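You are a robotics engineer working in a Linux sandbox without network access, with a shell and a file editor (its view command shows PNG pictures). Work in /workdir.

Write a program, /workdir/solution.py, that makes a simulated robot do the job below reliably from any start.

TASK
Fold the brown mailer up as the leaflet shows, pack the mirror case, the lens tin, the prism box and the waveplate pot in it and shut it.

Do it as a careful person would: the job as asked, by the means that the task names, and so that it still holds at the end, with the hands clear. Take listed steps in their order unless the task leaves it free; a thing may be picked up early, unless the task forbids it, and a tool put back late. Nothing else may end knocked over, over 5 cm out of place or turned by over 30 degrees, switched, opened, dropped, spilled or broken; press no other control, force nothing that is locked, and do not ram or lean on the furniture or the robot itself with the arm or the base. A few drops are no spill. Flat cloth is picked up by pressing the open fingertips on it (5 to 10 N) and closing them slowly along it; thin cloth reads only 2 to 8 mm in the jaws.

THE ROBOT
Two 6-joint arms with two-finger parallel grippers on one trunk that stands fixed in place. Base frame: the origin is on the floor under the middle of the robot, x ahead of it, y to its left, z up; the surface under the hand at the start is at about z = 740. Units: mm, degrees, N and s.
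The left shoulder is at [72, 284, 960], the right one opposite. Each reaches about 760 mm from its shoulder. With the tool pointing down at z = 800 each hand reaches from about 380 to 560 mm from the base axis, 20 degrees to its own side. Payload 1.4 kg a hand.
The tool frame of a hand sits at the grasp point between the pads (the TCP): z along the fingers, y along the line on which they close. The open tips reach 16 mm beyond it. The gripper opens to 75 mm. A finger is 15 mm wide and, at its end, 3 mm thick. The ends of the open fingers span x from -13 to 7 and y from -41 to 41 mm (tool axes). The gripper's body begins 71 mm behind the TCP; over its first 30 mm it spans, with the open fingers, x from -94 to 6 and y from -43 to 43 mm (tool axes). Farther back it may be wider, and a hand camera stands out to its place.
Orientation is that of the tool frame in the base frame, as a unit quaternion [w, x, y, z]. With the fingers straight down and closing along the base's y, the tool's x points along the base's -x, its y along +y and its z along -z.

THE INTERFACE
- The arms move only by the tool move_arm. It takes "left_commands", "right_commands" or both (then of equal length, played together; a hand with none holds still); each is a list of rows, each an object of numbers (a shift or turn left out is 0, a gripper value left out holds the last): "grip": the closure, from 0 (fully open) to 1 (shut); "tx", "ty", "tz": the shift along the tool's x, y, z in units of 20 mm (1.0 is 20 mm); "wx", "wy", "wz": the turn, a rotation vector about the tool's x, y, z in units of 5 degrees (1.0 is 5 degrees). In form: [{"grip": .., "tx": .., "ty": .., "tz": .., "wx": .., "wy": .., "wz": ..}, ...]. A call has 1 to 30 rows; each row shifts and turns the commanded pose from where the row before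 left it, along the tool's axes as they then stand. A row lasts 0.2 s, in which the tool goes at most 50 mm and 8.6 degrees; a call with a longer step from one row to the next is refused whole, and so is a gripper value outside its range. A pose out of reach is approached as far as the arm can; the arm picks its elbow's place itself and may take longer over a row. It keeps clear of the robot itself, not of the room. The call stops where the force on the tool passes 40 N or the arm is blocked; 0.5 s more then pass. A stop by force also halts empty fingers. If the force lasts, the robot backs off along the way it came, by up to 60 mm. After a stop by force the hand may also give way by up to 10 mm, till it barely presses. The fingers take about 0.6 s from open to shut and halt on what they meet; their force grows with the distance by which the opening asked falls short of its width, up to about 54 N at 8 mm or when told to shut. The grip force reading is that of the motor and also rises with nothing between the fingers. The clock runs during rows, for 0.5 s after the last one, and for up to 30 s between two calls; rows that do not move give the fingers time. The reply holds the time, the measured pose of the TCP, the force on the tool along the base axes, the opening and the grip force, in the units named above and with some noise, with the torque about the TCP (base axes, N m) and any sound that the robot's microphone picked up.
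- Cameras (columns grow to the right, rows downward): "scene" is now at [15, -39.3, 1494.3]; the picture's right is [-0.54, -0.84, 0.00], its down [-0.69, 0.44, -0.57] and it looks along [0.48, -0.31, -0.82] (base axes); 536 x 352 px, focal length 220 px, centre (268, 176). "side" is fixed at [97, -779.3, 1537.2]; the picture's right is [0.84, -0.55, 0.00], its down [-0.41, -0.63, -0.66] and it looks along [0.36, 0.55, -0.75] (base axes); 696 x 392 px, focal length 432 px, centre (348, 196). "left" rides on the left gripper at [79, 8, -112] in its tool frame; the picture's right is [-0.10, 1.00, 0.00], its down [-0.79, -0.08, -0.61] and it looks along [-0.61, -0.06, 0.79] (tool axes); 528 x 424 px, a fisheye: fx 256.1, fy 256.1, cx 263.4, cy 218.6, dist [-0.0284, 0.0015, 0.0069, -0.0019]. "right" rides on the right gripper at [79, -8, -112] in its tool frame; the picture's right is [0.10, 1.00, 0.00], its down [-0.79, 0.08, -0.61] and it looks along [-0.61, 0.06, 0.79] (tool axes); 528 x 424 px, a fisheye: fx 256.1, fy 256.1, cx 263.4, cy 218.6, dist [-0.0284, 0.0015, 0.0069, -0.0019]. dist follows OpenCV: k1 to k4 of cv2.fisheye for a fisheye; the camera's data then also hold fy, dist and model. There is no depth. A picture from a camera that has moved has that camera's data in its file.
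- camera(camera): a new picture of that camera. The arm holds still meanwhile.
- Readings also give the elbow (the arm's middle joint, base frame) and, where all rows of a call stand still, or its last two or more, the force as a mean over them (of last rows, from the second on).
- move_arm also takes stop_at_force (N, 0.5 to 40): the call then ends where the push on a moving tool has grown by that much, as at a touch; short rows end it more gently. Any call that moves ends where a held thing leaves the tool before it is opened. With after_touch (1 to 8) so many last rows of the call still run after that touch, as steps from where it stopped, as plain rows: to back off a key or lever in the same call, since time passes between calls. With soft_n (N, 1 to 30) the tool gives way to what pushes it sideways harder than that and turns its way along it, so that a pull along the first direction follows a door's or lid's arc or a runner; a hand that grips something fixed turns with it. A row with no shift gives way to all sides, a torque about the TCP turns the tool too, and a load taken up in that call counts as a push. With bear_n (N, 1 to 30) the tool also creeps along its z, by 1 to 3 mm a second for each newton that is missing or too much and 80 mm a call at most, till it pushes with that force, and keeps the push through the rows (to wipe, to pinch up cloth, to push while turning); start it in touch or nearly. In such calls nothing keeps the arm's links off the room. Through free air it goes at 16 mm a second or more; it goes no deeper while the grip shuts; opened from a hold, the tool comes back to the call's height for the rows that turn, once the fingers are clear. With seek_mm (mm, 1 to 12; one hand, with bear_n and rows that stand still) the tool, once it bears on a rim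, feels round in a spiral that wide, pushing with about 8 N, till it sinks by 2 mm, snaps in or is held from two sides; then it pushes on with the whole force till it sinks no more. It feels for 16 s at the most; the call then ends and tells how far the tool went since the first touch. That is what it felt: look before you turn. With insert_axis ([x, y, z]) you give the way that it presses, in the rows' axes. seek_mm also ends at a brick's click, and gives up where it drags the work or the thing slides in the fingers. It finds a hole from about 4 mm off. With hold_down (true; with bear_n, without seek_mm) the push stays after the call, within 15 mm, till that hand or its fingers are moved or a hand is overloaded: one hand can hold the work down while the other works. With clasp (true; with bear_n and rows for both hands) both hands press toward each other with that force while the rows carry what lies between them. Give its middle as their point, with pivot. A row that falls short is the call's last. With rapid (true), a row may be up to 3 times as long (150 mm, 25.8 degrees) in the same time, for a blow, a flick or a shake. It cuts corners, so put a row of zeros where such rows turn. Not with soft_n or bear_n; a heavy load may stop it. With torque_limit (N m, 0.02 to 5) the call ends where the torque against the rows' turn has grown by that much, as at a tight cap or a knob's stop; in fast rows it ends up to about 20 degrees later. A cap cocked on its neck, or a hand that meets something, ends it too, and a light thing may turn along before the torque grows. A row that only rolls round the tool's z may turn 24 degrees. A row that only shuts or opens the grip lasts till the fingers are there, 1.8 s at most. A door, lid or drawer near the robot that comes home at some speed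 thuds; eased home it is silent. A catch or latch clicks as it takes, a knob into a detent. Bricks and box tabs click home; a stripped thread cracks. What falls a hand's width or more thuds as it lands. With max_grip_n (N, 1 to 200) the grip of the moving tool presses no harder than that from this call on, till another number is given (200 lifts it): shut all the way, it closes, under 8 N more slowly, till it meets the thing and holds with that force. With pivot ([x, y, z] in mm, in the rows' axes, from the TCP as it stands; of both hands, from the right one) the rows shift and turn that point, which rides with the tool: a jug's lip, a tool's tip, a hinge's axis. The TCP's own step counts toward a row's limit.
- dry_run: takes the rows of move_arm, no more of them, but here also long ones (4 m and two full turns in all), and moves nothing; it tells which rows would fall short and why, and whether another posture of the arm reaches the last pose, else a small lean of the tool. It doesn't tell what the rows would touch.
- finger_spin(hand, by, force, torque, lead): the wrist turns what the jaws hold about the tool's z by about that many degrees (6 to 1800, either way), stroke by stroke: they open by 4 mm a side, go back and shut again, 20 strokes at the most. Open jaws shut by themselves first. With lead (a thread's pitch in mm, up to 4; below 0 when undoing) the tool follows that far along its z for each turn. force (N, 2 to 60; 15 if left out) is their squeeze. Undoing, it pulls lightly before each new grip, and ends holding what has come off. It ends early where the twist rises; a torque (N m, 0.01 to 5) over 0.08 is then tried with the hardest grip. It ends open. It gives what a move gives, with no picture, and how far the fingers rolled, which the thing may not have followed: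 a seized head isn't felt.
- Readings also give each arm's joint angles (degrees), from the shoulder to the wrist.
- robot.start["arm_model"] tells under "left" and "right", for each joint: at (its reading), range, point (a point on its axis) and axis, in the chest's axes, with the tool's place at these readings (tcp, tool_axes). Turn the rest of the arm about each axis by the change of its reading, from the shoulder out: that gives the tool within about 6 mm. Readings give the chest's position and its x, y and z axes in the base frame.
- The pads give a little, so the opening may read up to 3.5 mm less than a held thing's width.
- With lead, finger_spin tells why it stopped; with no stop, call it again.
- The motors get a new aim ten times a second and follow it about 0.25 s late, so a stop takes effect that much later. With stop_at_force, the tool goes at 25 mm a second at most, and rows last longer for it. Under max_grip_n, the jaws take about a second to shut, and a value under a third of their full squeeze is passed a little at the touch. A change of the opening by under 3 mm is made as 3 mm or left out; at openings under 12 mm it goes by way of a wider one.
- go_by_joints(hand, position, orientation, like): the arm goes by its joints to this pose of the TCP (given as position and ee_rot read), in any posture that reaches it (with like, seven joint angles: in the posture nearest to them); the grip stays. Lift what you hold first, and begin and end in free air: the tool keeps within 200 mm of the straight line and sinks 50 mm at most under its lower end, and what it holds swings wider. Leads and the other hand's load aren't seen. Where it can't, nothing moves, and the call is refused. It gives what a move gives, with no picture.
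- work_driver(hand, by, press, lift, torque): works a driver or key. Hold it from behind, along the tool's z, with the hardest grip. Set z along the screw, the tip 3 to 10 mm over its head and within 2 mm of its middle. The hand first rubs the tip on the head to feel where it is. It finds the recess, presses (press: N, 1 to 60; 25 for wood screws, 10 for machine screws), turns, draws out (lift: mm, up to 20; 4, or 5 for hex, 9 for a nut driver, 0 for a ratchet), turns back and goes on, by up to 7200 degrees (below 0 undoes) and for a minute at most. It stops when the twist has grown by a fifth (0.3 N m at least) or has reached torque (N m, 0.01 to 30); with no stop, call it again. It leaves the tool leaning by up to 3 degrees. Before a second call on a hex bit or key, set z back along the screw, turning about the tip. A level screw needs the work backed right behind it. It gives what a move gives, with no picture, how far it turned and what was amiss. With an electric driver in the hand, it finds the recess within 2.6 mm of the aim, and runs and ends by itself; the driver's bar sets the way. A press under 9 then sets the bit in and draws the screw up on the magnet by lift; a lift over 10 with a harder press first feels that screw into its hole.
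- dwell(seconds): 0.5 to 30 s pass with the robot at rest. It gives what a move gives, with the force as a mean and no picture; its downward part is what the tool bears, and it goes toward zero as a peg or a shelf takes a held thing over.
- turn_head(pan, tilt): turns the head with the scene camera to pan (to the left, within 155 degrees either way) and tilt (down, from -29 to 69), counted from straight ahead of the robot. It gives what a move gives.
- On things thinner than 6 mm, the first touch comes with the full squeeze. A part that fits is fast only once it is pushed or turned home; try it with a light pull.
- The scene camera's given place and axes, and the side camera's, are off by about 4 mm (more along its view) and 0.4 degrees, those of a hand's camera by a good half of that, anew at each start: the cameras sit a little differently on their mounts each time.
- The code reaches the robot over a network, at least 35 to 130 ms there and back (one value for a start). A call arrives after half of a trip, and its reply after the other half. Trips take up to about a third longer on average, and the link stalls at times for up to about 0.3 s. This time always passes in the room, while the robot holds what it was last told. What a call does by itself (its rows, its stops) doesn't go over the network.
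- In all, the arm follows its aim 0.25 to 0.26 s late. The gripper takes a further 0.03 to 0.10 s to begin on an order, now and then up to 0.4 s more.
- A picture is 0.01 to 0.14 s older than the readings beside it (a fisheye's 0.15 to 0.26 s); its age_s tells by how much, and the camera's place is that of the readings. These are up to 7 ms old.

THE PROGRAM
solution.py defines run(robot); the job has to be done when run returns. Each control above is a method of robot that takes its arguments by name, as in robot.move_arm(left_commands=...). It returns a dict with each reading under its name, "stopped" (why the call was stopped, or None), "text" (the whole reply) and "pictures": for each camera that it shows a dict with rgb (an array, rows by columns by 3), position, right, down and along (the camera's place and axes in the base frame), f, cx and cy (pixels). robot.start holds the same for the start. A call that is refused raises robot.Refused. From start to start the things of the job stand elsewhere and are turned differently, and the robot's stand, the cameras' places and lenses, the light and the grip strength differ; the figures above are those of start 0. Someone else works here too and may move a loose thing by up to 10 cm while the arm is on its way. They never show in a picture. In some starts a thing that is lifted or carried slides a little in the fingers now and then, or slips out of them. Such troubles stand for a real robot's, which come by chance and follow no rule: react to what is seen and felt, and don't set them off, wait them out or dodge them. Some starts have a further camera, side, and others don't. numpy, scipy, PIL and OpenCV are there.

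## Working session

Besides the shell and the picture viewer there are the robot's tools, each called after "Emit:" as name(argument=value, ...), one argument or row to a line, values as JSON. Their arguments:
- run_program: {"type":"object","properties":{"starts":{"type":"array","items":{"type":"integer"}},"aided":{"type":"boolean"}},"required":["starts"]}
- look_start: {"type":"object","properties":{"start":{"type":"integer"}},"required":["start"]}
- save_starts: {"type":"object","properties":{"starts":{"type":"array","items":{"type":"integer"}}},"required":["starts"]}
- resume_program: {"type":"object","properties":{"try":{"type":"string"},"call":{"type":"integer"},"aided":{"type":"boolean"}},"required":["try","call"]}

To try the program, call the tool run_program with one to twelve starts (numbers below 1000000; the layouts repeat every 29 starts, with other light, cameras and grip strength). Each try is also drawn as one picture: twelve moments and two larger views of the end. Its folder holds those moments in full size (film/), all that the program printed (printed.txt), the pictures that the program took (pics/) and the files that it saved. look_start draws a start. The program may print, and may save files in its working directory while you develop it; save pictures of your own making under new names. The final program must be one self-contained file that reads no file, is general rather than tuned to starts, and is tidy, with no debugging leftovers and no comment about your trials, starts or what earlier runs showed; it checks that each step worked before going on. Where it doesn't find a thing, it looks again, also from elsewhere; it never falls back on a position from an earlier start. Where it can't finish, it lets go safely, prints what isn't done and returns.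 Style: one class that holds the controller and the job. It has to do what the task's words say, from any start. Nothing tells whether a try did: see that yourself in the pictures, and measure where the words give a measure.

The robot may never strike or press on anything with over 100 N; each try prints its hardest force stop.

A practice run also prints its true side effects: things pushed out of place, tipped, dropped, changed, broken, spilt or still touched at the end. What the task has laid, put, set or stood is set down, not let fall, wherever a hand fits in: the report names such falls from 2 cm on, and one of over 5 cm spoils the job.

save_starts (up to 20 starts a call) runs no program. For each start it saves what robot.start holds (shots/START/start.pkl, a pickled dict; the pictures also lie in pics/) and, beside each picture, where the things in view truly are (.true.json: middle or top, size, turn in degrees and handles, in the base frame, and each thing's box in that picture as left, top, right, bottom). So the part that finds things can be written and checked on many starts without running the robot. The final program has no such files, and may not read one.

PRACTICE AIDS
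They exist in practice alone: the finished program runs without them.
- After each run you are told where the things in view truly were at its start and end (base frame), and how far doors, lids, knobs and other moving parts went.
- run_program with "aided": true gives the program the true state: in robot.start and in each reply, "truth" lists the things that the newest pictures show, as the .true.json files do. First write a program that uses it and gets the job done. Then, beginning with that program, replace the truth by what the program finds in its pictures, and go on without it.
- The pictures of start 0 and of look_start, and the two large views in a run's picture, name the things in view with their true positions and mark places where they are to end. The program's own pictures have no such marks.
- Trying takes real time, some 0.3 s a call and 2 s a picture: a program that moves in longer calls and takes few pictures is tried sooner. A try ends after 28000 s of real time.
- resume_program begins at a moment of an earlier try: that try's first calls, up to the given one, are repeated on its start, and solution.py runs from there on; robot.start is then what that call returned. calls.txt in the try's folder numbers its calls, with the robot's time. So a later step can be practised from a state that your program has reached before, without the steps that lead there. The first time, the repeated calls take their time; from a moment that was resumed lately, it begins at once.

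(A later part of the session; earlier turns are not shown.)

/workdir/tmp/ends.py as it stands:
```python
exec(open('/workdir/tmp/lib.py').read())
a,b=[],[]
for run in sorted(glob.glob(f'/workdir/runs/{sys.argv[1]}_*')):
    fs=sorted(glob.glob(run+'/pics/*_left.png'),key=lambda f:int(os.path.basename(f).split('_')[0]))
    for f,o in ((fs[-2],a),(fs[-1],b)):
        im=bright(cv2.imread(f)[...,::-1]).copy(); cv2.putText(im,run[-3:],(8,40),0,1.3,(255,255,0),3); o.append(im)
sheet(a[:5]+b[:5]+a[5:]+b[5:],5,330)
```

Emit:
run_program(
  starts=[370,371,372,373,374,375,376,377,378,379],
)

```text
start 370: the program ran to its end; ended at 1097 s after 538 calls; force stops 0; side effects: none; picture: runs/103_start370/film.png
truly, at the start (base frame, mm): brown mailer middle [316.0, -25.0, 741.0], turned -111.0 degrees; mirror case middle [516.0, 312.0, 749.0], turned -170.0 degrees; brown mailer inside top [320.0, -27.0, 743.0], turned -111.0 degrees; lens tin middle [295.0, 350.0, 749.0], turned -177.0 degrees; prism box middle [328.0, -357.0, 749.0], turned -18.0 degrees; waveplate pot middle [496.0, -341.0, 749.0], turned 6.0 degrees; brown mailer right back ear middle [359.0, -186.0, 741.0], turned to 0.0 degrees (shut 90.0, open 0.0); brown mailer right wall top middle [254.0, -189.0, 741.0], turned to 0.0 degrees (shut 90.0, open 0.0); brown mailer right outer wall middle [266.0, -156.0, 741.0], turned to 0.0 degrees (shut 90.0, open 0.0); brown mailer right inner wall middle [242.0, -221.0, 741.0], turned to 0.0 degrees (shut 90.0, open 0.0); brown mailer left front ear middle [274.0, 135.0, 741.0], turned to -0.0 degrees (shut 90.0, open 0.0); brown mailer right lid wing middle [456.0, -208.0, 741.0], turned to 0.0 degrees (shut 90.0, open 0.0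); brown mailer left outer wall middle [366.0, 106.0, 741.0], turned to 0.0 degrees (shut 90.0, open 0.0); brown mailer left wall top middle [379.0, 138.0, 741.0], turned to 0.0 degrees (shut 90.0, open 0.0); brown mailer left inner wall middle [391.0, 170.0, 741.0], turned to 0.0 degrees (shut 90.0, open 0.0); brown mailer back wall middle [408.0, -60.0, 741.0], turned to -0.0 degrees (shut 90.0, open 0.0)
truly, at the end (base frame, mm): brown mailer middle [382.0, 0.0, 741.0], turned -90.0 degrees; brown mailer inside top [386.0, 0.0, 743.0], turned -90.0 degrees; lens tin middle [422.0, 27.0, 752.0], turned 143.0 degrees; prism box middle [362.0, 32.0, 752.0], turned 1.0 degrees; waveplate pot middle [360.0, -32.0, 752.0], turned 12.0 degrees; brown mailer left wall top middle [381.0, 105.0, 804.0], turned to 93.0 degrees (shut 90.0, open 0.0); brown mailer right wall top middle [382.0, -106.0, 804.0], turned to 94.9 degrees (shut 90.0, open 0.0); brown mailer right front ear middle [345.0, -106.0, 772.0], turned to 89.6 degrees (shut 90.0, open 0.0); brown mailer left front ear middle [344.0, 104.0, 772.0], turned to 89.6 degrees (shut 90.0, open 0.0); brown mailer left outer wall middle [381.0, 108.0, 773.0], turned to 89.6 degrees (shut 90.0, open 0.0); brown mailer right outer wall middle [382.0, -109.0, 773.0], turned to 89.6 degrees (shut 90.0, open 0.0); brown mailer right inner wall middle [382.0, -102.0, 773.0], turned to 85.3 degrees (shut 90.0, open 0.0); brown mailer left inner wall middle [381.0, 101.0, 773.0], turned to 86.4 degrees (shut 90.0, open 0.0)
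truly, parts that move: brown mailer right back ear turns from 90 (shut) to 0 (open) degrees: 0 at the start, -27.8 to 146 on the way, 89.6 at the end; brown mailer right wall top turns from 90 (shut) to 0 (open) degrees: 0 at the start, -1.3 to 98.2 on the way, 94.9 at the end; brown mailer right outer wall turns from 90 (shut) to 0 (open) degrees: 0 at the start, 0 to 90 on the way, 89.6 at the end; brown mailer right inner wall turns from 90 (shut) to 0 (open) degrees: 0 at the start, -1.3 to 111.1 on the way, 85.3 at the end; brown mailer left front ear turns from 90 (shut) to 0 (open) degrees: -0 at the start, -23.5 to 153.9 on the way, 89.6 at the end; brown mailer right lid wing turns from 90 (shut) to 0 (open) degrees: 0 at the start, -0.6 to 172 on the way, 94.6 at the end; brown mailer left outer wall turns from 90 (shut) to 0 (open) degrees: 0 at the start, 0 to 90.4 on the way, 89.6 at the end; brown mailer left wall top turns from 90 (shut) to 0 (open) degrees: 0 at the start, 0 to 98.2 on the way, 93 at the end
Trying to pack the lens tin: the lens tin is not in the fingers
The mailer is folded, packed and shut.

start 371: the program ran to its end; ended at 1002 s after 490 calls; force stops 0; side effects: none; picture: runs/103_start371/film.png
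truly, at the start (base frame, mm): brown mailer middle [448.0, 58.0, 741.0], turned 31.0 degrees; mirror case middle [552.0, 350.0, 749.0], turned 63.0 degrees; brown mailer inside top [446.0, 62.0, 743.0], turned 31.0 degrees; lens tin middle [345.0, 480.0, 749.0], turned -150.0 degrees; prism box middle [295.0, -247.0, 749.0], turned -58.0 degrees; waveplate pot middle [410.0, -393.0, 749.0], turned -176.0 degrees; brown mailer left front ear middle [381.0, -94.0, 741.0], turned to -0.0 degrees (shut 90.0, open 0.0); brown mailer left wall top middle [298.0, -31.0, 741.0], turned to 0.0 degrees (shut 90.0, open 0.0); brown mailer left inner wall middle [268.0, -48.0, 741.0], turned to 0.0 degrees (shut 90.0, open 0.0); brown mailer left outer wall middle [328.0, -13.0, 741.0], turned to 0.0 degrees (shut 90.0, open 0.0); brown mailer lid middle [349.0, 226.0, 741.0], turned to 0.0 degrees (shut 90.0, open 0.0); brown mailer tuck flap middle [302.0, 306.0, 741.0], turned to -0.0 degrees (shut 90.0, open 0.0); brown mailer left back ear middle [283.0, 73.0, 741.0], turned to 0.0 degrees (shut 90.0, open 0.0); brown mailer left lid wing middle [245.0, 166.0, 741.0], turned to 0.0 degrees (shut 90.0, open 0.0); brown mailer back wall middle [398.0, 143.0, 741.0], turned to -0.0 degrees (shut 90.0, open 0.0); brown mailer front wall middle [498.0, -26.0, 741.0], turned to 0.0 degrees (shut 90.0, open 0.0)
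truly, at the end (base frame, mm): brown mailer middle [382.0, -5.0, 741.0], turned -90.0 degrees; mirror case middle [419.0, -34.0, 752.0], turned 89.0 degrees; brown mailer inside top [386.0, -5.0, 743.0], turned -90.0 degrees; lens tin middle [423.0, 26.0, 752.0], turned 178.0 degrees; prism box middle [363.0, 28.0, 752.0], turned 1.0 degrees; waveplate pot middle [363.0, -36.0, 752.0], turned -162.0 degrees; brown mailer right wall top middle [382.0, -110.0, 804.0], turned to 91.2 degrees (shut 90.0, open 0.0); brown mailer right front ear middle [345.0, -110.0, 772.0], turned to 89.6 degrees (shut 90.0, open 0.0); brown mailer left wall top middle [382.0, 100.0, 804.0], turned to 92.0 degrees (shut 90.0, open 0.0); brown mailer right outer wall middle [382.0, -114.0, 773.0], turned to 89.6 degrees (shut 90.0, open 0.0); brown mailer left front ear middle [345.0, 100.0, 772.0], turned to 89.6 degrees (shut 90.0, open 0.0); brown mailer right inner wall middle [382.0, -106.0, 773.0], turned to 88.1 degrees (shut 90.0, open 0.0); brown mailer left outer wall middle [382.0, 103.0, 773.0], turned to 89.6 degrees (shut 90.0, open 0.0)
truly, parts that move: brown mailer left front ear turns from 90 (shut) to 0 (open) degrees: -0 at the start, -16.6 to 152.3 on the way, 89.6 at the end; brown mailer left wall top turns from 90 (shut) to 0 (open) degrees: 0 at the start, 0 to 98.2 on the way, 92 at the end; brown mailer left inner wall turns from 90 (shut) to 0 (open) degrees: 0 at the start, 0 to 112 on the way, 87.3 at the end; brown mailer left outer wall turns from 90 (shut) to 0 (open) degrees: 0 at the start, 0 to 90.2 on the way, 89.6 at the end; brown mailer lid turns from 90 (shut) to 0 (open) degrees: 0 at the start, -40 to 90.9 on the way, 90.8 at the end; brown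 mailer tuck flap turns from 90 (shut) to 0 (open) degrees: -0 at the start, -0.4 to 124.4 on the way, 88.8 at the end; brown mailer left back ear turns from 90 (shut) to 0 (open) degrees: 0 at the start, -25.5 to 145 on the way, 89.6 at the end; brown mailer left lid wing turns from 90 (shut) to 0 (open) degrees: 0 at the start, -0.5 to 172 on the way, 94.3 at the end
The mailer is folded, packed and shut.

start 372: the program ran to its end; ended at 1024 s after 513 calls; force stops 0; side effects: none; picture: runs/103_start372/film.png
truly, at the start (base frame, mm): brown mailer middle [378.0, -29.0, 741.0], turned -79.0 degrees; mirror case middle [577.0, 299.0, 749.0], turned -42.0 degrees; brown mailer inside top [382.0, -28.0, 743.0], turned -79.0 degrees; lens tin middle [486.0, 336.0, 749.0], turned 67.0 degrees; prism box middle [292.0, -280.0, 749.0], turned 128.0 degrees; waveplate pot middle [483.0, -475.0, 749.0], turned -160.0 degrees; brown mailer right outer wall middle [404.0, -167.0, 741.0], turned to 0.0 degrees (shut 90.0, open 0.0); brown mailer right front ear middle [308.0, -180.0, 741.0], turned to -0.0 degrees (shut 90.0, open 0.0); brown mailer right wall top middle [411.0, -201.0, 741.0], turned to 0.0 degrees (shut 90.0, open 0.0); brown mailer right inner wall middle [417.0, -235.0, 741.0], turned to 0.0 degrees (shut 90.0, open 0.0); brown mailer right back ear middle [498.0, -143.0, 741.0], turned to 0.0 degrees (shut 90.0, open 0.0); brown mailer front wall middle [282.0, -48.0, 741.0], turned to 0.0 degrees (shut 90.0, open 0.0); brown mailer left wall top middle [345.0, 143.0, 741.0], turned to 0.0 degrees (shut 90.0, open 0.0); brown mailer left outer wall middle [351.0, 108.0, 741.0], turned to 0.0 degrees (shut 90.0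, open 0.0); brown mailer left inner wall middle [338.0, 176.0, 741.0], turned to 0.0 degrees (shut 90.0, open 0.0); brown mailer left front ear middle [257.0, 85.0, 741.0], turned to -0.0 degrees (shut 90.0, open 0.0)
truly, at the end (base frame, mm): brown mailer middle [382.0, -1.0, 741.0], turned -90.0 degrees; mirror case middle [416.0, -31.0, 752.0], turned -1.0 degrees; brown mailer inside top [386.0, -1.0, 743.0], turned -90.0 degrees; lens tin middle [419.0, 29.0, 752.0], turned 61.0 degrees; prism box middle [363.0, 30.0, 752.0], turned -179.0 degrees; waveplate pot middle [356.0, -33.0, 752.0], turned -137.0 degrees; brown mailer left wall top middle [383.0, 104.0, 805.0], turned to 80.7 degrees (shut 90.0, open 0.0); brown mailer left front ear middle [346.0, 105.0, 772.0], turned to 89.6 degrees (shut 90.0, open 0.0); brown mailer right wall top middle [381.0, -106.0, 804.0], turned to 94.9 degrees (shut 90.0, open 0.0); brown mailer right front ear middle [344.0, -106.0, 772.0], turned to 89.6 degrees (shut 90.0, open 0.0); brown mailer left outer wall middle [383.0, 108.0, 773.0], turned to 89.6 degrees (shut 90.0, open 0.0); brown mailer right outer wall middle [381.0, -109.0, 773.0], turned to 89.6 degrees (shut 90.0, open 0.0); brown mailer left inner wall middle [383.0, 101.0, 775.0], turned to 98.5 degrees (shut 90.0, open 0.0)
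truly, parts that move: brown mailer right outer wall turns from 90 (shut) to 0 (open) degrees: 0 at the start, 0 to 89.9 on the way, 89.6 at the end; brown mailer right front ear turns from 90 (shut) to 0 (open) degrees: -0 at the start, -22.4 to 152.8 on the way, 89.6 at the end; brown mailer right wall top turns from 90 (shut) to 0 (open) degrees: 0 at the start, 0 to 98.1 on the way, 94.9 at the end; brown mailer right inner wall turns from 90 (shut) to 0 (open) degrees: 0 at the start, 0 to 108.7 on the way, 85.4 at the end; brown mailer right back ear turns from 90 (shut) to 0 (open) degrees: 0 at the start, -28 to 143.6 on the way, 89.6 at the end; brown mailer front wall turns from 90 (shut) to 0 (open) degrees: 0 at the start, -0.6 to 144.4 on the way, 89.2 at the end; brown mailer left wall top turns from 90 (shut) to 0 (open) degrees: 0 at the start, -1 to 98.2 on the way, 80.7 at the end; brown mailer left outer wall turns from 90 (shut) to 0 (open) degrees: 0 at the start, 0 to 89.9 on the way, 89.6 at the end
The mailer is folded, packed and shut.

start 373: the program ran to its end; ended at 1103 s after 551 calls; force stops 0; side effects: none; picture: runs/103_start373/film.png
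truly, at the start (base frame, mm): brown mailer middle [340.0, 10.0, 741.0], turned -69.0 degrees; mirror case middle [288.0, 370.0, 749.0], turned 77.0 degrees; brown mailer inside top [344.0, 12.0, 743.0], turned -69.0 degrees; lens tin middle [450.0, 324.0, 749.0], turned 115.0 degrees; prism box middle [605.0, -294.0, 749.0], turned 49.0 degrees; waveplate pot middle [494.0, -263.0, 749.0], turned -96.0 degrees; brown mailer left back ear middle [383.0, 171.0, 741.0], turned to 0.0 degrees (shut 90.0, open 0.0); brown mailer left wall top middle [278.0, 174.0, 741.0], turned to 0.0 degrees (shut 90.0, open 0.0); brown mailer left inner wall middle [266.0, 206.0, 741.0], turned to 0.0 degrees (shut 90.0, open 0.0); brown mailer left outer wall middle [290.0, 141.0, 741.0], turned to 0.0 degrees (shut 90.0, open 0.0); brown mailer left lid wing middle [480.0, 193.0, 741.0], turned to 0.0 degrees (shut 90.0, open 0.0); brown mailer front wall middle [249.0, -24.0, 741.0], turned to 0.0 degrees (shut 90.0, open 0.0); brown mailer right front ear middle [298.0, -150.0, 741.0], turned to -0.0 degrees (shut 90.0, open 0.0); brown mailer left front ear middle [202.0, 102.0, 741.0], turned to -0.0 degrees (shut 90.0, open 0.0); brown mailer back wall middle [432.0, 46.0, 741.0], turned to -0.0 degrees (shut 90.0, open 0.0); brown mailer right outer wall middle [390.0, -120.0, 741.0], turned to 0.0 degrees (shut 90.0, open 0.0)
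truly, at the end (base frame, mm): brown mailer middle [380.0, -1.0, 741.0], turned -91.0 degrees; mirror case middle [417.0, -35.0, 752.0], turned 0.0 degrees; brown mailer inside top [384.0, -1.0, 743.0], turned -91.0 degrees; prism box middle [359.0, 32.0, 752.0], turned 0.0 degrees; waveplate pot middle [357.0, -33.0, 752.0], turned -101.0 degrees; brown mailer right wall top middle [379.0, -106.0, 804.0], turned to 93.0 degrees (shut 90.0, open 0.0); brown mailer left wall top middle [382.0, 104.0, 804.0], turned to 94.5 degrees (shut 90.0, open 0.0); brown mailer right front ear middle [342.0, -105.0, 772.0], turned to 89.6 degrees (shut 90.0, open 0.0); brown mailer left front ear middle [345.0, 105.0, 772.0], turned to 89.6 degrees (shut 90.0, open 0.0); brown mailer right outer wall middle [379.0, -109.0, 773.0], turned to 89.6 degrees (shut 90.0, open 0.0); brown mailer left outer wall middle [382.0, 108.0, 773.0], turned to 89.6 degrees (shut 90.0, open 0.0); brown mailer right inner wall middle [379.0, -102.0, 773.0], turned to 86.3 degrees (shut 90.0, open 0.0); brown mailer left inner wall middle [382.0, 101.0, 773.0], turned to 84.9 degrees (shut 90.0, open 0.0); brown mailer right lid wing middle [378.0, -96.0, 779.0], turned to 94.7 degrees (shut 90.0, open 0.0)
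truly, parts that move: brown mailer left back ear turns from 90 (shut) to 0 (open) degrees: 0 at the start, -28.3 to 146.4 on the way, 89.6 at the end; brown mailer left wall top turns from 90 (shut) to 0 (open) degrees: 0 at the start, -1.2 to 98.1 on the way, 94.5 at the end; brown mailer left inner wall turns from 90 (shut) to 0 (open) degrees: 0 at the start, -1.3 to 105.1 on the way, 84.9 at the end; brown mailer left outer wall turns from 90 (shut) to 0 (open) degrees: 0 at the start, 0 to 90.4 on the way, 89.6 at the end; brown mailer left lid wing turns from 90 (shut) to 0 (open) degrees: 0 at the start, -0.5 to 172 on the way, 95.1 at the end; brown mailer front wall turns from 90 (shut) to 0 (open) degrees: 0 at the start, 0 to 145.8 on the way, 89.2 at the end; brown mailer right front ear turns from 90 (shut) to 0 (open) degrees: -0 at the start, -26.1 to 153.2 on the way, 89.6 at the end; brown mailer left front ear turns from 90 (shut) to 0 (open) degrees: -0 at the start, -26.1 to 153.9 on the way, 89.6 at the end
Trying to pack the prism box: the prism box is not in the fingers
The mailer is folded, packed and shut.

start 374: the program ran to its end; ended at 1032 s after 492 calls; force stops 0; side effects: none; picture: runs/103_start374/film.png
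truly, at the start (base frame, mm): brown mailer middle [506.0, 82.0, 741.0], turned 118.0 degrees; mirror case middle [376.0, 374.0, 749.0], turned -70.0 degrees; brown mailer inside top [503.0, 80.0, 743.0], turned 118.0 degrees; lens tin middle [481.0, 453.0, 749.0], turned -53.0 degrees; prism box middle [437.0, -319.0, 749.0], turned 86.0 degrees; waveplate pot middle [306.0, -301.0, 749.0], turned 42.0 degrees; brown mailer left lid wing middle [390.0, -117.0, 741.0], turned to 0.0 degrees (shut 90.0, open 0.0); brown mailer tuck flap middle [253.0, -54.0, 741.0], turned to -0.0 degrees (shut 90.0, open 0.0); brown mailer lid middle [335.0, -10.0, 741.0], turned to 0.0 degrees (shut 90.0, open 0.0); brown mailer right back ear middle [358.0, 155.0, 741.0], turned to 0.0 degrees (shut 90.0, open 0.0); brown mailer right inner wall middle [408.0, 266.0, 741.0], turned to 0.0 degrees (shut 90.0, open 0.0); brown mailer right wall top middle [424.0, 236.0, 741.0], turned to 0.0 degrees (shut 90.0, open 0.0); brown mailer right outer wall middle [440.0, 205.0, 741.0], turned to 0.0 degrees (shut 90.0, open 0.0); brown mailer right lid wing middle [277.0, 96.0, 741.0], turned to 0.0 degrees (shut 90.0, open 0.0); brown mailer left back ear middle [485.0, -83.0, 741.0], turned to 0.0 degrees (shut 90.0, open 0.0); brown mailer back wall middle [420.0, 35.0, 741.0], turned to -0.0 degrees (shut 90.0, open 0.0)
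truly, at the end (base frame, mm): brown mailer middle [383.0, -1.0, 741.0], turned -90.0 degrees; mirror case middle [421.0, -30.0, 752.0], turned -90.0 degrees; brown mailer inside top [387.0, -1.0, 743.0], turned -90.0 degrees; lens tin middle [421.0, 31.0, 752.0], turned -73.0 degrees; prism box middle [360.0, 31.0, 752.0], turned 1.0 degrees; waveplate pot middle [364.0, -32.0, 752.0], turned 12.0 degrees; brown mailer left wall top middle [382.0, 104.0, 805.0], turned to 87.7 degrees (shut 90.0, open 0.0); brown mailer right wall top middle [383.0, -106.0, 805.0], turned to 83.7 degrees (shut 90.0, open 0.0); brown mailer left front ear middle [345.0, 104.0, 772.0], turned to 89.6 degrees (shut 90.0, open 0.0); brown mailer left outer wall middle [382.0, 108.0, 773.0], turned to 89.6 degrees (shut 90.0, open 0.0); brown mailer right outer wall middle [383.0, -109.0, 773.0], turned to 89.6 degrees (shut 90.0, open 0.0); brown mailer left inner wall middle [382.0, 101.0, 774.0], turned to 91.6 degrees (shut 90.0, open 0.0)
truly, parts that move: brown mailer left lid wing turns from 90 (shut) to 0 (open) degrees: 0 at the start, 0 to 172 on the way, 94.8 at the end; brown mailer tuck flap turns from 90 (shut) to 0 (open) degrees: -0 at the start, -0.5 to 124.4 on the way, 88.8 at the end; brown mailer lid turns from 90 (shut) to 0 (open) degrees: 0 at the start, -38.5 to 90.9 on the way, 90.8 at the end; brown mailer right back ear turns from 90 (shut) to 0 (open) degrees: 0 at the start, -19.7 to 146.8 on the way, 89.6 at the end; brown mailer right inner wall turns from 90 (shut) to 0 (open) degrees: 0 at the start, 0 to 108.3 on the way, 95.6 at the end; brown mailer right wall top turns from 90 (shut) to 0 (open) degrees: 0 at the start, 0 to 98.2 on the way, 83.7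 at the end; brown mailer right outer wall turns from 90 (shut) to 0 (open) degrees: 0 at the start, 0 to 90.1 on the way, 89.6 at the end; brown mailer right lid wing turns from 90 (shut) to 0 (open) degrees: 0 at the start, 0 to 172 on the way, 94.9 at the end
The mailer is folded, packed and shut.

start 375: the program ran to its end; ended at 1071 s after 540 calls; force stops 0; side effects: none; picture: runs/103_start375/film.png
truly, at the start (base frame, mm): brown mailer middle [431.0, -84.0, 741.0], turned -39.0 degrees; mirror case middle [404.0, 252.0, 749.0], turned 142.0 degrees; brown mailer inside top [434.0, -81.0, 743.0], turned -39.0 degrees; lens tin middle [423.0, 336.0, 749.0], turned -94.0 degrees; prism box middle [482.0, -510.0, 749.0], turned 10.0 degrees; waveplate pot middle [481.0, -423.0, 749.0], turned -95.0 degrees; brown mailer left inner wall middle [270.0, 49.0, 741.0], turned to 0.0 degrees (shut 90.0, open 0.0); brown mailer left wall top middle [296.0, 27.0, 741.0], turned to 0.0 degrees (shut 90.0, open 0.0); brown mailer left outer wall middle [323.0, 5.0, 741.0], turned to 0.0 degrees (shut 90.0, open 0.0); brown mailer front wall middle [369.0, -160.0, 741.0], turned to 0.0 degrees (shut 90.0, open 0.0); brown mailer left back ear middle [389.0, 76.0, 741.0], turned to 0.0 degrees (shut 90.0, open 0.0); brown mailer left front ear middle [266.0, -73.0, 741.0], turned to -0.0 degrees (shut 90.0, open 0.0); brown mailer right front ear middle [474.0, -244.0, 741.0], turned to -0.0 degrees (shut 90.0, open 0.0); brown mailer left lid wing middle [463.0, 144.0, 741.0], turned to 0.0 degrees (shut 90.0, open 0.0); brown mailer right outer wall middle [539.0, -173.0, 741.0], turned to 0.0 degrees (shut 90.0, open 0.0); brown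 mailer back wall middle [494.0, -8.0, 741.0], turned to -0.0 degrees (shut 90.0, open 0.0)
truly, at the end (base frame, mm): brown mailer middle [382.0, -2.0, 741.0], turned -90.0 degrees; mirror case middle [418.0, -33.0, 752.0], turned 179.0 degrees; brown mailer inside top [386.0, -2.0, 743.0], turned -90.0 degrees; lens tin middle [421.0, 28.0, 752.0], turned -101.0 degrees; prism box middle [359.0, 30.0, 752.0], turned 0.0 degrees; waveplate pot middle [357.0, -32.0, 752.0], turned -79.0 degrees; brown mailer right wall top middle [382.0, -108.0, 804.0], turned to 93.8 degrees (shut 90.0, open 0.0); brown mailer left wall top middle [382.0, 103.0, 805.0], turned to 83.2 degrees (shut 90.0, open 0.0); brown mailer right front ear middle [345.0, -107.0, 772.0], turned to 89.6 degrees (shut 90.0, open 0.0); brown mailer left front ear middle [345.0, 103.0, 772.0], turned to 89.6 degrees (shut 90.0, open 0.0); brown mailer right outer wall middle [382.0, -111.0, 773.0], turned to 89.6 degrees (shut 90.0, open 0.0); brown mailer left outer wall middle [382.0, 106.0, 773.0], turned to 89.6 degrees (shut 90.0, open 0.0); brown mailer right inner wall middle [382.0, -104.0, 773.0], turned to 85.6 degrees (shut 90.0, open 0.0)
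truly, parts that move: brown mailer left inner wall turns from 90 (shut) to 0 (open) degrees: 0 at the start, -1.5 to 105.5 on the way, 96.1 at the end; brown mailer left wall top turns from 90 (shut) to 0 (open) degrees: 0 at the start, -1.6 to 98.2 on the way, 83.2 at the end; brown mailer left outer wall turns from 90 (shut) to 0 (open) degrees: 0 at the start, 0 to 89.8 on the way, 89.6 at the end; brown mailer front wall turns from 90 (shut) to 0 (open) degrees: 0 at the start, 0 to 145.3 on the way, 89.1 at the end; brown mailer left back ear turns from 90 (shut) to 0 (open) degrees: 0 at the start, -26.3 to 144.3 on the way, 89.6 at the end; brown mailer left front ear turns from 90 (shut) to 0 (open) degrees: -0 at the start, -24.7 to 154.1 on the way, 89.6 at the end; brown mailer right front ear turns from 90 (shut) to 0 (open) degrees: -0 at the start, -24.7 to 149.7 on the way, 89.6 at the end; brown mailer left lid wing turns from 90 (shut) to 0 (open) degrees: 0 at the start, -0.1 to 172 on the way, 94.1 at the end
Trying to pack the prism box: the prism box is not in the fingers
The mailer is folded, packed and shut.

start 376: the program ran to its end; ended at 1015 s after 504 calls; force stops 0; side effects: none; picture: runs/103_start376/film.png
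truly, at the start (base frame, mm): brown mailer middle [432.0, 90.0, 741.0], turned 177.0 degrees; mirror case middle [341.0, 301.0, 749.0], turned -98.0 degrees; brown mailer inside top [432.0, 86.0, 743.0], turned 177.0 degrees; lens tin middle [565.0, 286.0, 749.0], turned -96.0 degrees; prism box middle [264.0, -184.0, 749.0], turned 167.0 degrees; waveplate pot middle [387.0, -358.0, 749.0], turned -106.0 degrees; brown mailer right lid wing middle [302.0, -99.0, 741.0], turned to 0.0 degrees (shut 90.0, open 0.0); brown mailer lid middle [422.0, -104.0, 741.0], turned to 0.0 degrees (shut 90.0, open 0.0); brown mailer tuck flap middle [417.0, -197.0, 741.0], turned to -0.0 degrees (shut 90.0, open 0.0); brown mailer right back ear middle [293.0, 1.0, 741.0], turned to 0.0 degrees (shut 90.0, open 0.0); brown mailer back wall middle [427.0, -8.0, 741.0], turned to -0.0 degrees (shut 90.0, open 0.0); brown mailer right outer wall middle [292.0, 98.0, 741.0], turned to -0.0 degrees (shut 90.0, open 0.0); brown mailer right wall top middle [258.0, 100.0, 741.0], turned to -0.0 degrees (shut 90.0, open 0.0); brown mailer left lid wing middle [542.0, -112.0, 741.0], turned to 0.0 degrees (shut 90.0, open 0.0); brown mailer right inner wall middle [223.0, 101.0, 741.0], turned to -0.0 degrees (shut 90.0, open 0.0); brown mailer left back ear middle [562.0, -13.0, 741.0], turned to 0.0 degrees (shut 90.0, open 0.0)
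truly, at the end (base frame, mm): brown mailer middle [386.0, 0.0, 741.0], turned -89.0 degrees; mirror case middle [425.0, -31.0, 752.0], turned -89.0 degrees; brown mailer inside top [390.0, 0.0, 743.0], turned -89.0 degrees; lens tin middle [425.0, 30.0, 752.0], turned -95.0 degrees; prism box middle [367.0, 34.0, 752.0], turned -178.0 degrees; waveplate pot middle [367.0, -30.0, 752.0], turned -95.0 degrees; brown mailer left wall top middle [384.0, 105.0, 804.0], turned to 93.7 degrees (shut 90.0, open 0.0); brown mailer right wall top middle [387.0, -105.0, 804.0], turned to 93.8 degrees (shut 90.0, open 0.0); brown mailer left front ear middle [347.0, 104.0, 772.0], turned to 89.6 degrees (shut 90.0, open 0.0); brown mailer right front ear middle [350.0, -106.0, 772.0], turned to 89.6 degrees (shut 90.0, open 0.0); brown mailer left outer wall middle [384.0, 108.0, 773.0], turned to 89.6 degrees (shut 90.0, open 0.0); brown mailer right outer wall middle [387.0, -109.0, 773.0], turned to 89.6 degrees (shut 90.0, open 0.0); brown mailer left inner wall middle [384.0, 101.0, 773.0], turned to 85.7 degrees (shut 90.0, open 0.0)
truly, parts that move: brown mailer right lid wing turns from 90 (shut) to 0 (open) degrees: 0 at the start, -0.7 to 172 on the way, 94.7 at the end; brown mailer lid turns from 90 (shut) to 0 (open) degrees: 0 at the start, -38.3 to 90.9 on the way, 90.8 at the end; brown mailer tuck flap turns from 90 (shut) to 0 (open) degrees: -0 at the start, -1 to 122.2 on the way, 88.8 at the end; brown mailer right back ear turns from 90 (shut) to 0 (open) degrees: 0 at the start, -31.9 to 148.1 on the way, 89.6 at the end; brown mailer back wall turns from 90 (shut) to 0 (open) degrees: -0 at the start, -0 to 149 on the way, 91.2 at the end; brown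 mailer right outer wall turns from 90 (shut) to 0 (open) degrees: -0 at the start, -0 to 90 on the way, 89.6 at the end; brown mailer right wall top turns from 90 (shut) to 0 (open) degrees: -0 at the start, -0 to 98.2 on the way, 93.8 at the end; brown mailer left lid wing turns from 90 (shut) to 0 (open) degrees: 0 at the start, -0.9 to 172 on the way, 94.5 at the end
The mailer is folded, packed and shut.

start 377: the program ran to its end; ended at 1028 s after 498 calls; force stops 0; side effects: none; picture: runs/103_start377/film.png
truly, at the start (base frame, mm): brown mailer middle [538.0, -261.0, 741.0], turned 85.0 degrees; mirror case middle [512.0, 135.0, 749.0], turned -21.0 degrees; brown mailer inside top [534.0, -261.0, 743.0], turned 85.0 degrees; lens tin middle [360.0, 123.0, 749.0], turned -129.0 degrees; prism box middle [263.0, -500.0, 749.0], turned 87.0 degrees; waveplate pot middle [402.0, -554.0, 749.0], turned -146.0 degrees; brown mailer left lid wing middle [331.0, -363.0, 741.0], turned to 0.0 degrees (shut 90.0, open 0.0); brown mailer right lid wing middle [354.0, -122.0, 741.0], turned to 0.0 degrees (shut 90.0, open 0.0); brown mailer left back ear middle [429.0, -386.0, 741.0], turned to 0.0 degrees (shut 90.0, open 0.0); brown mailer lid middle [344.0, -243.0, 741.0], turned to 0.0 degrees (shut 90.0, open 0.0); brown mailer right back ear middle [454.0, -118.0, 741.0], turned to 0.0 degrees (shut 90.0, open 0.0); brown mailer tuck flap middle [252.0, -234.0, 741.0], turned to -0.0 degrees (shut 90.0, open 0.0); brown mailer back wall middle [440.0, -252.0, 741.0], turned to -0.0 degrees (shut 90.0, open 0.0); brown mailer left outer wall middle [524.0, -401.0, 741.0], turned to 0.0 degrees (shut 90.0, open 0.0); brown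 mailer left wall top middle [521.0, -435.0, 741.0], turned to 0.0 degrees (shut 90.0, open 0.0); brown mailer left inner wall middle [518.0, -469.0, 741.0], turned to 0.0 degrees (shut 90.0, open 0.0)
truly, at the end (base frame, mm): brown mailer middle [390.0, 3.0, 741.0], turned -90.0 degrees; mirror case middle [426.0, -30.0, 752.0], turned -1.0 degrees; brown mailer inside top [394.0, 3.0, 743.0], turned -90.0 degrees; lens tin middle [430.0, 33.0, 752.0], turned -100.0 degrees; prism box middle [371.0, 37.0, 752.0], turned -180.0 degrees; waveplate pot middle [366.0, -26.0, 752.0], turned -110.0 degrees; brown mailer left wall top middle [390.0, 109.0, 804.0], turned to 93.3 degrees (shut 90.0, open 0.0); brown mailer left front ear middle [353.0, 109.0, 772.0], turned to 89.6 degrees (shut 90.0, open 0.0); brown mailer right wall top middle [390.0, -102.0, 804.0], turned to 94.9 degrees (shut 90.0, open 0.0); brown mailer right front ear middle [353.0, -102.0, 772.0], turned to 89.6 degrees (shut 90.0, open 0.0); brown mailer left outer wall middle [390.0, 112.0, 773.0], turned to 89.6 degrees (shut 90.0, open 0.0); brown mailer right outer wall middle [390.0, -105.0, 773.0], turned to 89.6 degrees (shut 90.0, open 0.0); brown mailer left inner wall middle [390.0, 105.0, 773.0], turned to 86.1 degrees (shut 90.0, open 0.0)
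truly, parts that move: brown mailer left lid wing turns from 90 (shut) to 0 (open) degrees: 0 at the start, -0.6 to 172 on the way, 93.9 at the end; brown mailer right lid wing turns from 90 (shut) to 0 (open) degrees: 0 at the start, -0.7 to 172 on the way, 94.8 at the end; brown mailer left back ear turns from 90 (shut) to 0 (open) degrees: 0 at the start, -27.4 to 145.6 on the way, 89.6 at the end; brown mailer lid turns from 90 (shut) to 0 (open) degrees: 0 at the start, -37.4 to 90.9 on the way, 90.8 at the end; brown mailer right back ear turns from 90 (shut) to 0 (open) degrees: 0 at the start, -27.4 to 145.8 on the way, 89.6 at the end; brown mailer tuck flap turns from 90 (shut) to 0 (open) degrees: -0 at the start, -0.8 to 113.8 on the way, 88.8 at the end; brown mailer back wall turns from 90 (shut) to 0 (open) degrees: -0 at the start, -0 to 147.3 on the way, 91.2 at the end; brown mailer left outer wall turns from 90 (shut) to 0 (open) degrees: 0 at the start, 0 to 90.1 on the way, 89.6 at the end
The mailer is folded, packed and shut.

start 378: the program ran to its end; ended at 1022 s after 498 calls; force stops 0; side effects: none; picture: runs/103_start378/film.png
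truly, at the start (base frame, mm): brown mailer middle [347.0, 71.0, 741.0], turned -144.0 degrees; mirror case middle [359.0, 414.0, 749.0], turned -21.0 degrees; brown mailer inside top [349.0, 68.0, 743.0], turned -144.0 degrees; lens tin middle [439.0, 345.0, 749.0], turned -77.0 degrees; prism box middle [283.0, -267.0, 749.0], turned 44.0 degrees; waveplate pot middle [377.0, -278.0, 749.0], turned -108.0 degrees; brown mailer right back ear middle [294.0, -86.0, 741.0], turned to 0.0 degrees (shut 90.0, open 0.0); brown mailer right lid wing middle [363.0, -158.0, 741.0], turned to 0.0 degrees (shut 90.0, open 0.0); brown mailer left front ear middle [400.0, 228.0, 741.0], turned to -0.0 degrees (shut 90.0, open 0.0); brown mailer back wall middle [404.0, -9.0, 741.0], turned to -0.0 degrees (shut 90.0, open 0.0); brown mailer front wall middle [290.0, 151.0, 741.0], turned to 0.0 degrees (shut 90.0, open 0.0); brown mailer lid middle [460.0, -87.0, 741.0], turned to 0.0 degrees (shut 90.0, open 0.0); brown mailer right outer wall middle [233.0, -10.0, 741.0], turned to 0.0 degrees (shut 90.0, open 0.0); brown mailer right wall top middle [205.0, -31.0, 741.0], turned to 0.0 degrees (shut 90.0, open 0.0); brown mailer right inner wall middle [177.0, -51.0, 741.0], turned to 0.0 degrees (shut 90.0, open 0.0); brown mailer left outer wall middle [460.0, 153.0, 741.0], turned to 0.0 degrees (shut 90.0, open 0.0)
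truly, at the end (base frame, mm): brown mailer middle [381.0, -1.0, 741.0], turned -91.0 degrees; mirror case middle [415.0, -30.0, 752.0], turned 0.0 degrees; brown mailer inside top [385.0, -1.0, 743.0], turned -91.0 degrees; lens tin middle [417.0, 30.0, 752.0], turned -85.0 degrees; prism box middle [362.0, 31.0, 752.0], turned 1.0 degrees; waveplate pot middle [358.0, -32.0, 752.0], turned -113.0 degrees; brown mailer left wall top middle [382.0, 104.0, 805.0], turned to 89.7 degrees (shut 90.0, open 0.0); brown mailer left front ear middle [345.0, 104.0, 772.0], turned to 89.6 degrees (shut 90.0, open 0.0); brown mailer right wall top middle [380.0, -106.0, 805.0], turned to 86.5 degrees (shut 90.0, open 0.0); brown mailer right front ear middle [343.0, -106.0, 772.0], turned to 89.6 degrees (shut 90.0, open 0.0); brown mailer left outer wall middle [382.0, 107.0, 773.0], turned to 89.6 degrees (shut 90.0, open 0.0); brown mailer right outer wall middle [380.0, -110.0, 773.0], turned to 89.6 degrees (shut 90.0, open 0.0); brown mailer left inner wall middle [382.0, 100.0, 774.0], turned to 89.7 degrees (shut 90.0, open 0.0)
truly, parts that move: brown mailer right back ear turns from 90 (shut) to 0 (open) degrees: 0 at the start, -24.7 to 146 on the way, 89.6 at the end; brown mailer right lid wing turns from 90 (shut) to 0 (open) degrees: 0 at the start, -0.3 to 172 on the way, 94.8 at the end; brown mailer left front ear turns from 90 (shut) to 0 (open) degrees: -0 at the start, -13.2 to 152.9 on the way, 89.6 at the end; brown mailer back wall turns from 90 (shut) to 0 (open) degrees: -0 at the start, -0.1 to 146.5 on the way, 91.2 at the end; brown mailer front wall turns from 90 (shut) to 0 (open) degrees: 0 at the start, 0 to 141.2 on the way, 89.2 at the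 end; brown mailer lid turns from 90 (shut) to 0 (open) degrees: 0 at the start, -37.6 to 90.8 on the way, 90.8 at the end; brown mailer right outer wall turns from 90 (shut) to 0 (open) degrees: 0 at the start, 0 to 90 on the way, 89.6 at the end; brown mailer right wall top turns from 90 (shut) to 0 (open) degrees: 0 at the start, -1.2 to 98.2 on the way, 86.5 at the end
The mailer is folded, packed and shut.

start 379: the program ran to its end; ended at 1083 s after 549 calls; force stops 0; side effects: none; picture: runs/103_start379/film.png
truly, at the start (base frame, mm): brown mailer middle [284.0, -136.0, 741.0], turned -103.0 degrees; mirror case middle [463.0, 261.0, 749.0], turned 135.0 degrees; brown mailer inside top [288.0, -137.0, 743.0], turned -103.0 degrees; lens tin middle [436.0, 147.0, 749.0], turned -37.0 degrees; prism box middle [272.0, -500.0, 749.0], turned 2.0 degrees; waveplate pot middle [523.0, -392.0, 749.0], turned -74.0 degrees; brown mailer left outer wall middle [316.0, 0.0, 741.0], turned to 0.0 degrees (shut 90.0, open 0.0); brown mailer left front ear middle [221.0, 18.0, 741.0], turned to -0.0 degrees (shut 90.0, open 0.0); brown mailer left wall top middle [325.0, 34.0, 741.0], turned to 0.0 degrees (shut 90.0, open 0.0); brown mailer right outer wall middle [252.0, -272.0, 741.0], turned to 0.0 degrees (shut 90.0, open 0.0); brown mailer left inner wall middle [333.0, 67.0, 741.0], turned to 0.0 degrees (shut 90.0, open 0.0); brown mailer right wall top middle [244.0, -306.0, 741.0], turned to 0.0 degrees (shut 90.0, open 0.0); brown mailer right back ear middle [347.0, -290.0, 741.0], turned to 0.0 degrees (shut 90.0, open 0.0); brown mailer right inner wall middle [236.0, -340.0, 741.0], turned to 0.0 degrees (shut 90.0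, open 0.0); brown mailer left back ear middle [409.0, -27.0, 741.0], turned to 0.0 degrees (shut 90.0, open 0.0); brown mailer front wall middle [189.0, -113.0, 741.0], turned to 0.0 degrees (shut 90.0, open 0.0)
truly, at the end (base frame, mm): brown mailer middle [385.0, 3.0, 741.0], turned -89.0 degrees; mirror case middle [422.0, -29.0, 752.0], turned 180.0 degrees; brown mailer inside top [389.0, 3.0, 743.0], turned -89.0 degrees; lens tin middle [424.0, 32.0, 752.0], turned 0.0 degrees; prism box middle [366.0, 36.0, 752.0], turned 3.0 degrees; waveplate pot middle [362.0, -27.0, 752.0], turned -61.0 degrees; brown mailer left wall top middle [384.0, 108.0, 805.0], turned to 86.0 degrees (shut 90.0, open 0.0); brown mailer left front ear middle [347.0, 107.0, 772.0], turned to 89.6 degrees (shut 90.0, open 0.0); brown mailer right wall top middle [386.0, -103.0, 804.0], turned to 93.8 degrees (shut 90.0, open 0.0); brown mailer left outer wall middle [384.0, 111.0, 773.0], turned to 89.6 degrees (shut 90.0, open 0.0); brown mailer right outer wall middle [386.0, -106.0, 773.0], turned to 89.6 degrees (shut 90.0, open 0.0); brown mailer left inner wall middle [384.0, 104.0, 774.0], turned to 93.3 degrees (shut 90.0, open 0.0)
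truly, parts that move: brown mailer left outer wall turns from 90 (shut) to 0 (open) degrees: 0 at the start, -0.1 to 90.4 on the way, 89.6 at the end; brown mailer left front ear turns from 90 (shut) to 0 (open) degrees: -0 at the start, -25.8 to 154.1 on the way, 89.6 at the end; brown mailer left wall top turns from 90 (shut) to 0 (open) degrees: 0 at the start, -0.7 to 98.2 on the way, 86 at the end; brown mailer right outer wall turns from 90 (shut) to 0 (open) degrees: 0 at the start, 0 to 90.2 on the way, 89.6 at the end; brown mailer left inner wall turns from 90 (shut) to 0 (open) degrees: 0 at the start, -0.1 to 109.5 on the way, 93.3 at the end; brown mailer right wall top turns from 90 (shut) to 0 (open) degrees: 0 at the start, -1.1 to 98.2 on the way, 93.8 at the end; brown mailer right back ear turns from 90 (shut) to 0 (open) degrees: 0 at the start, -28.2 to 146.8 on the way, 89.6 at the end; brown mailer right inner wall turns from 90 (shut) to 0 (open) degrees: 0 at the start, -1.1 to 110.3 on the way, 85.6 at the end
Trying to pack the lens tin: stopped in row 5 (left hand): the held thing left the tool; the commanded pose is now the measured one
The mailer is folded, packed and shut.
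```

```bash
cd /workdir && cmp solution.py old/final_101.py && python3 tmp/ends.py 103 && python3 -c "
import cv2; im=cv2.imread('/workdir/tmp/a.png'); cv2.imwrite('/workdir/tmp/a.png',cv2.resize(im,None,fx=.8,fy=.8,interpolation=cv2.INTER_AREA))"; grep -n "#" solution.py | grep -v -- "-----" | grep -i -E "start|run|trial|tried|test|debug" ; grep -n -E "open\(|pickle|truth|import " solution.py; tail -5 solution.py; grep -h -i -E "fall|fell|drop|force" runs/101_*/printed.txt runs/103_*/printed.txt | head
```

```text
20:TRIES = 4                 # how often a step is tried
25:# Boxes round the robot's trunk and the feet of its arms, and the trunk's top edge.
993:            # A side that has sprung out again stays curled: one finger stands it up while the other passes over it.
6:import re
7:from contextlib import suppress
8:from itertools import product
9:from types import SimpleNamespace
11:import cv2
12:import numpy as np
13:from scipy.ndimage import gaussian_filter1d
14:from scipy.optimize import least_squares
15:from scipy.spatial.transform import Rotation
        print('The mailer is folded, packed and shut.')


def run(robot):
    MailerPacker(robot).do_job()
```

View /workdir/tmp/a.png

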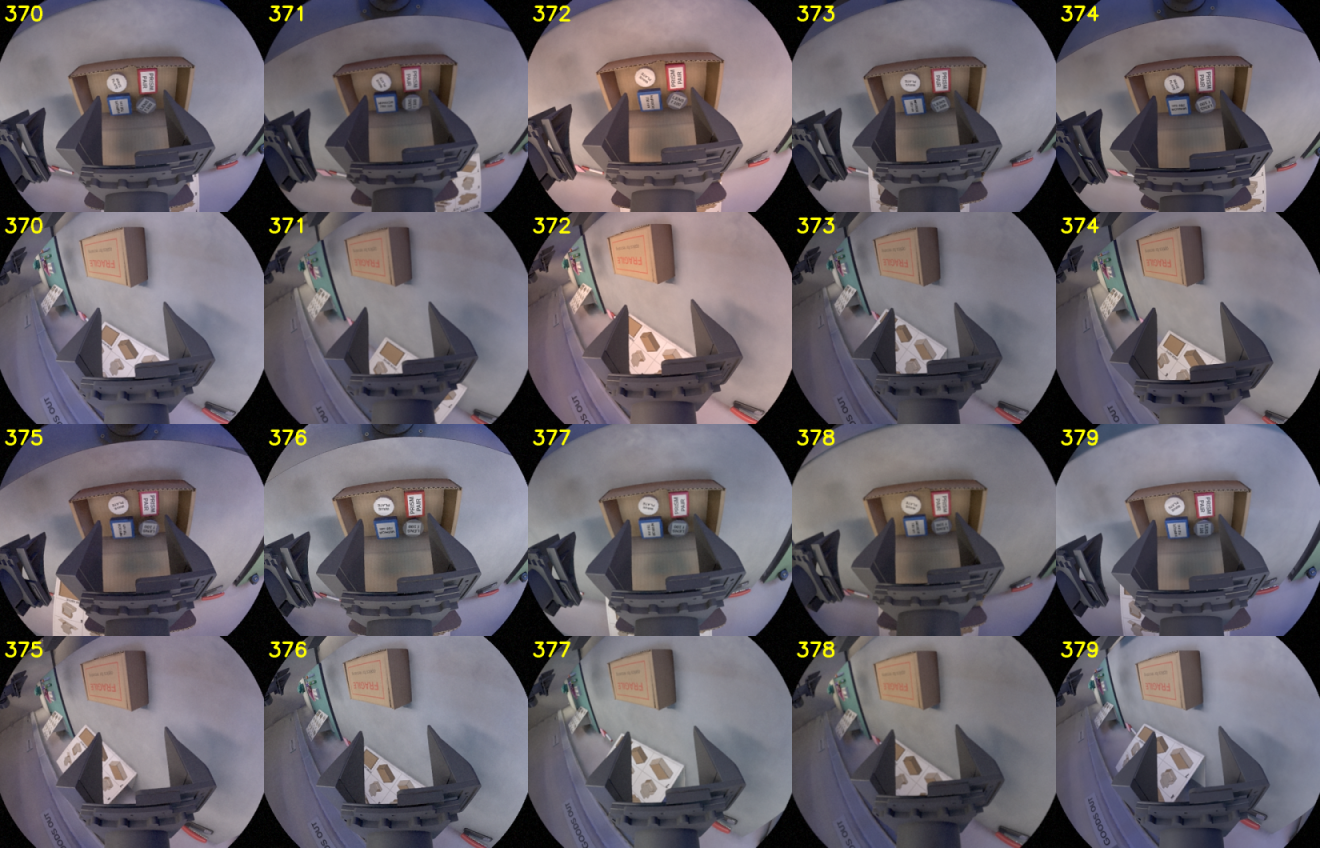

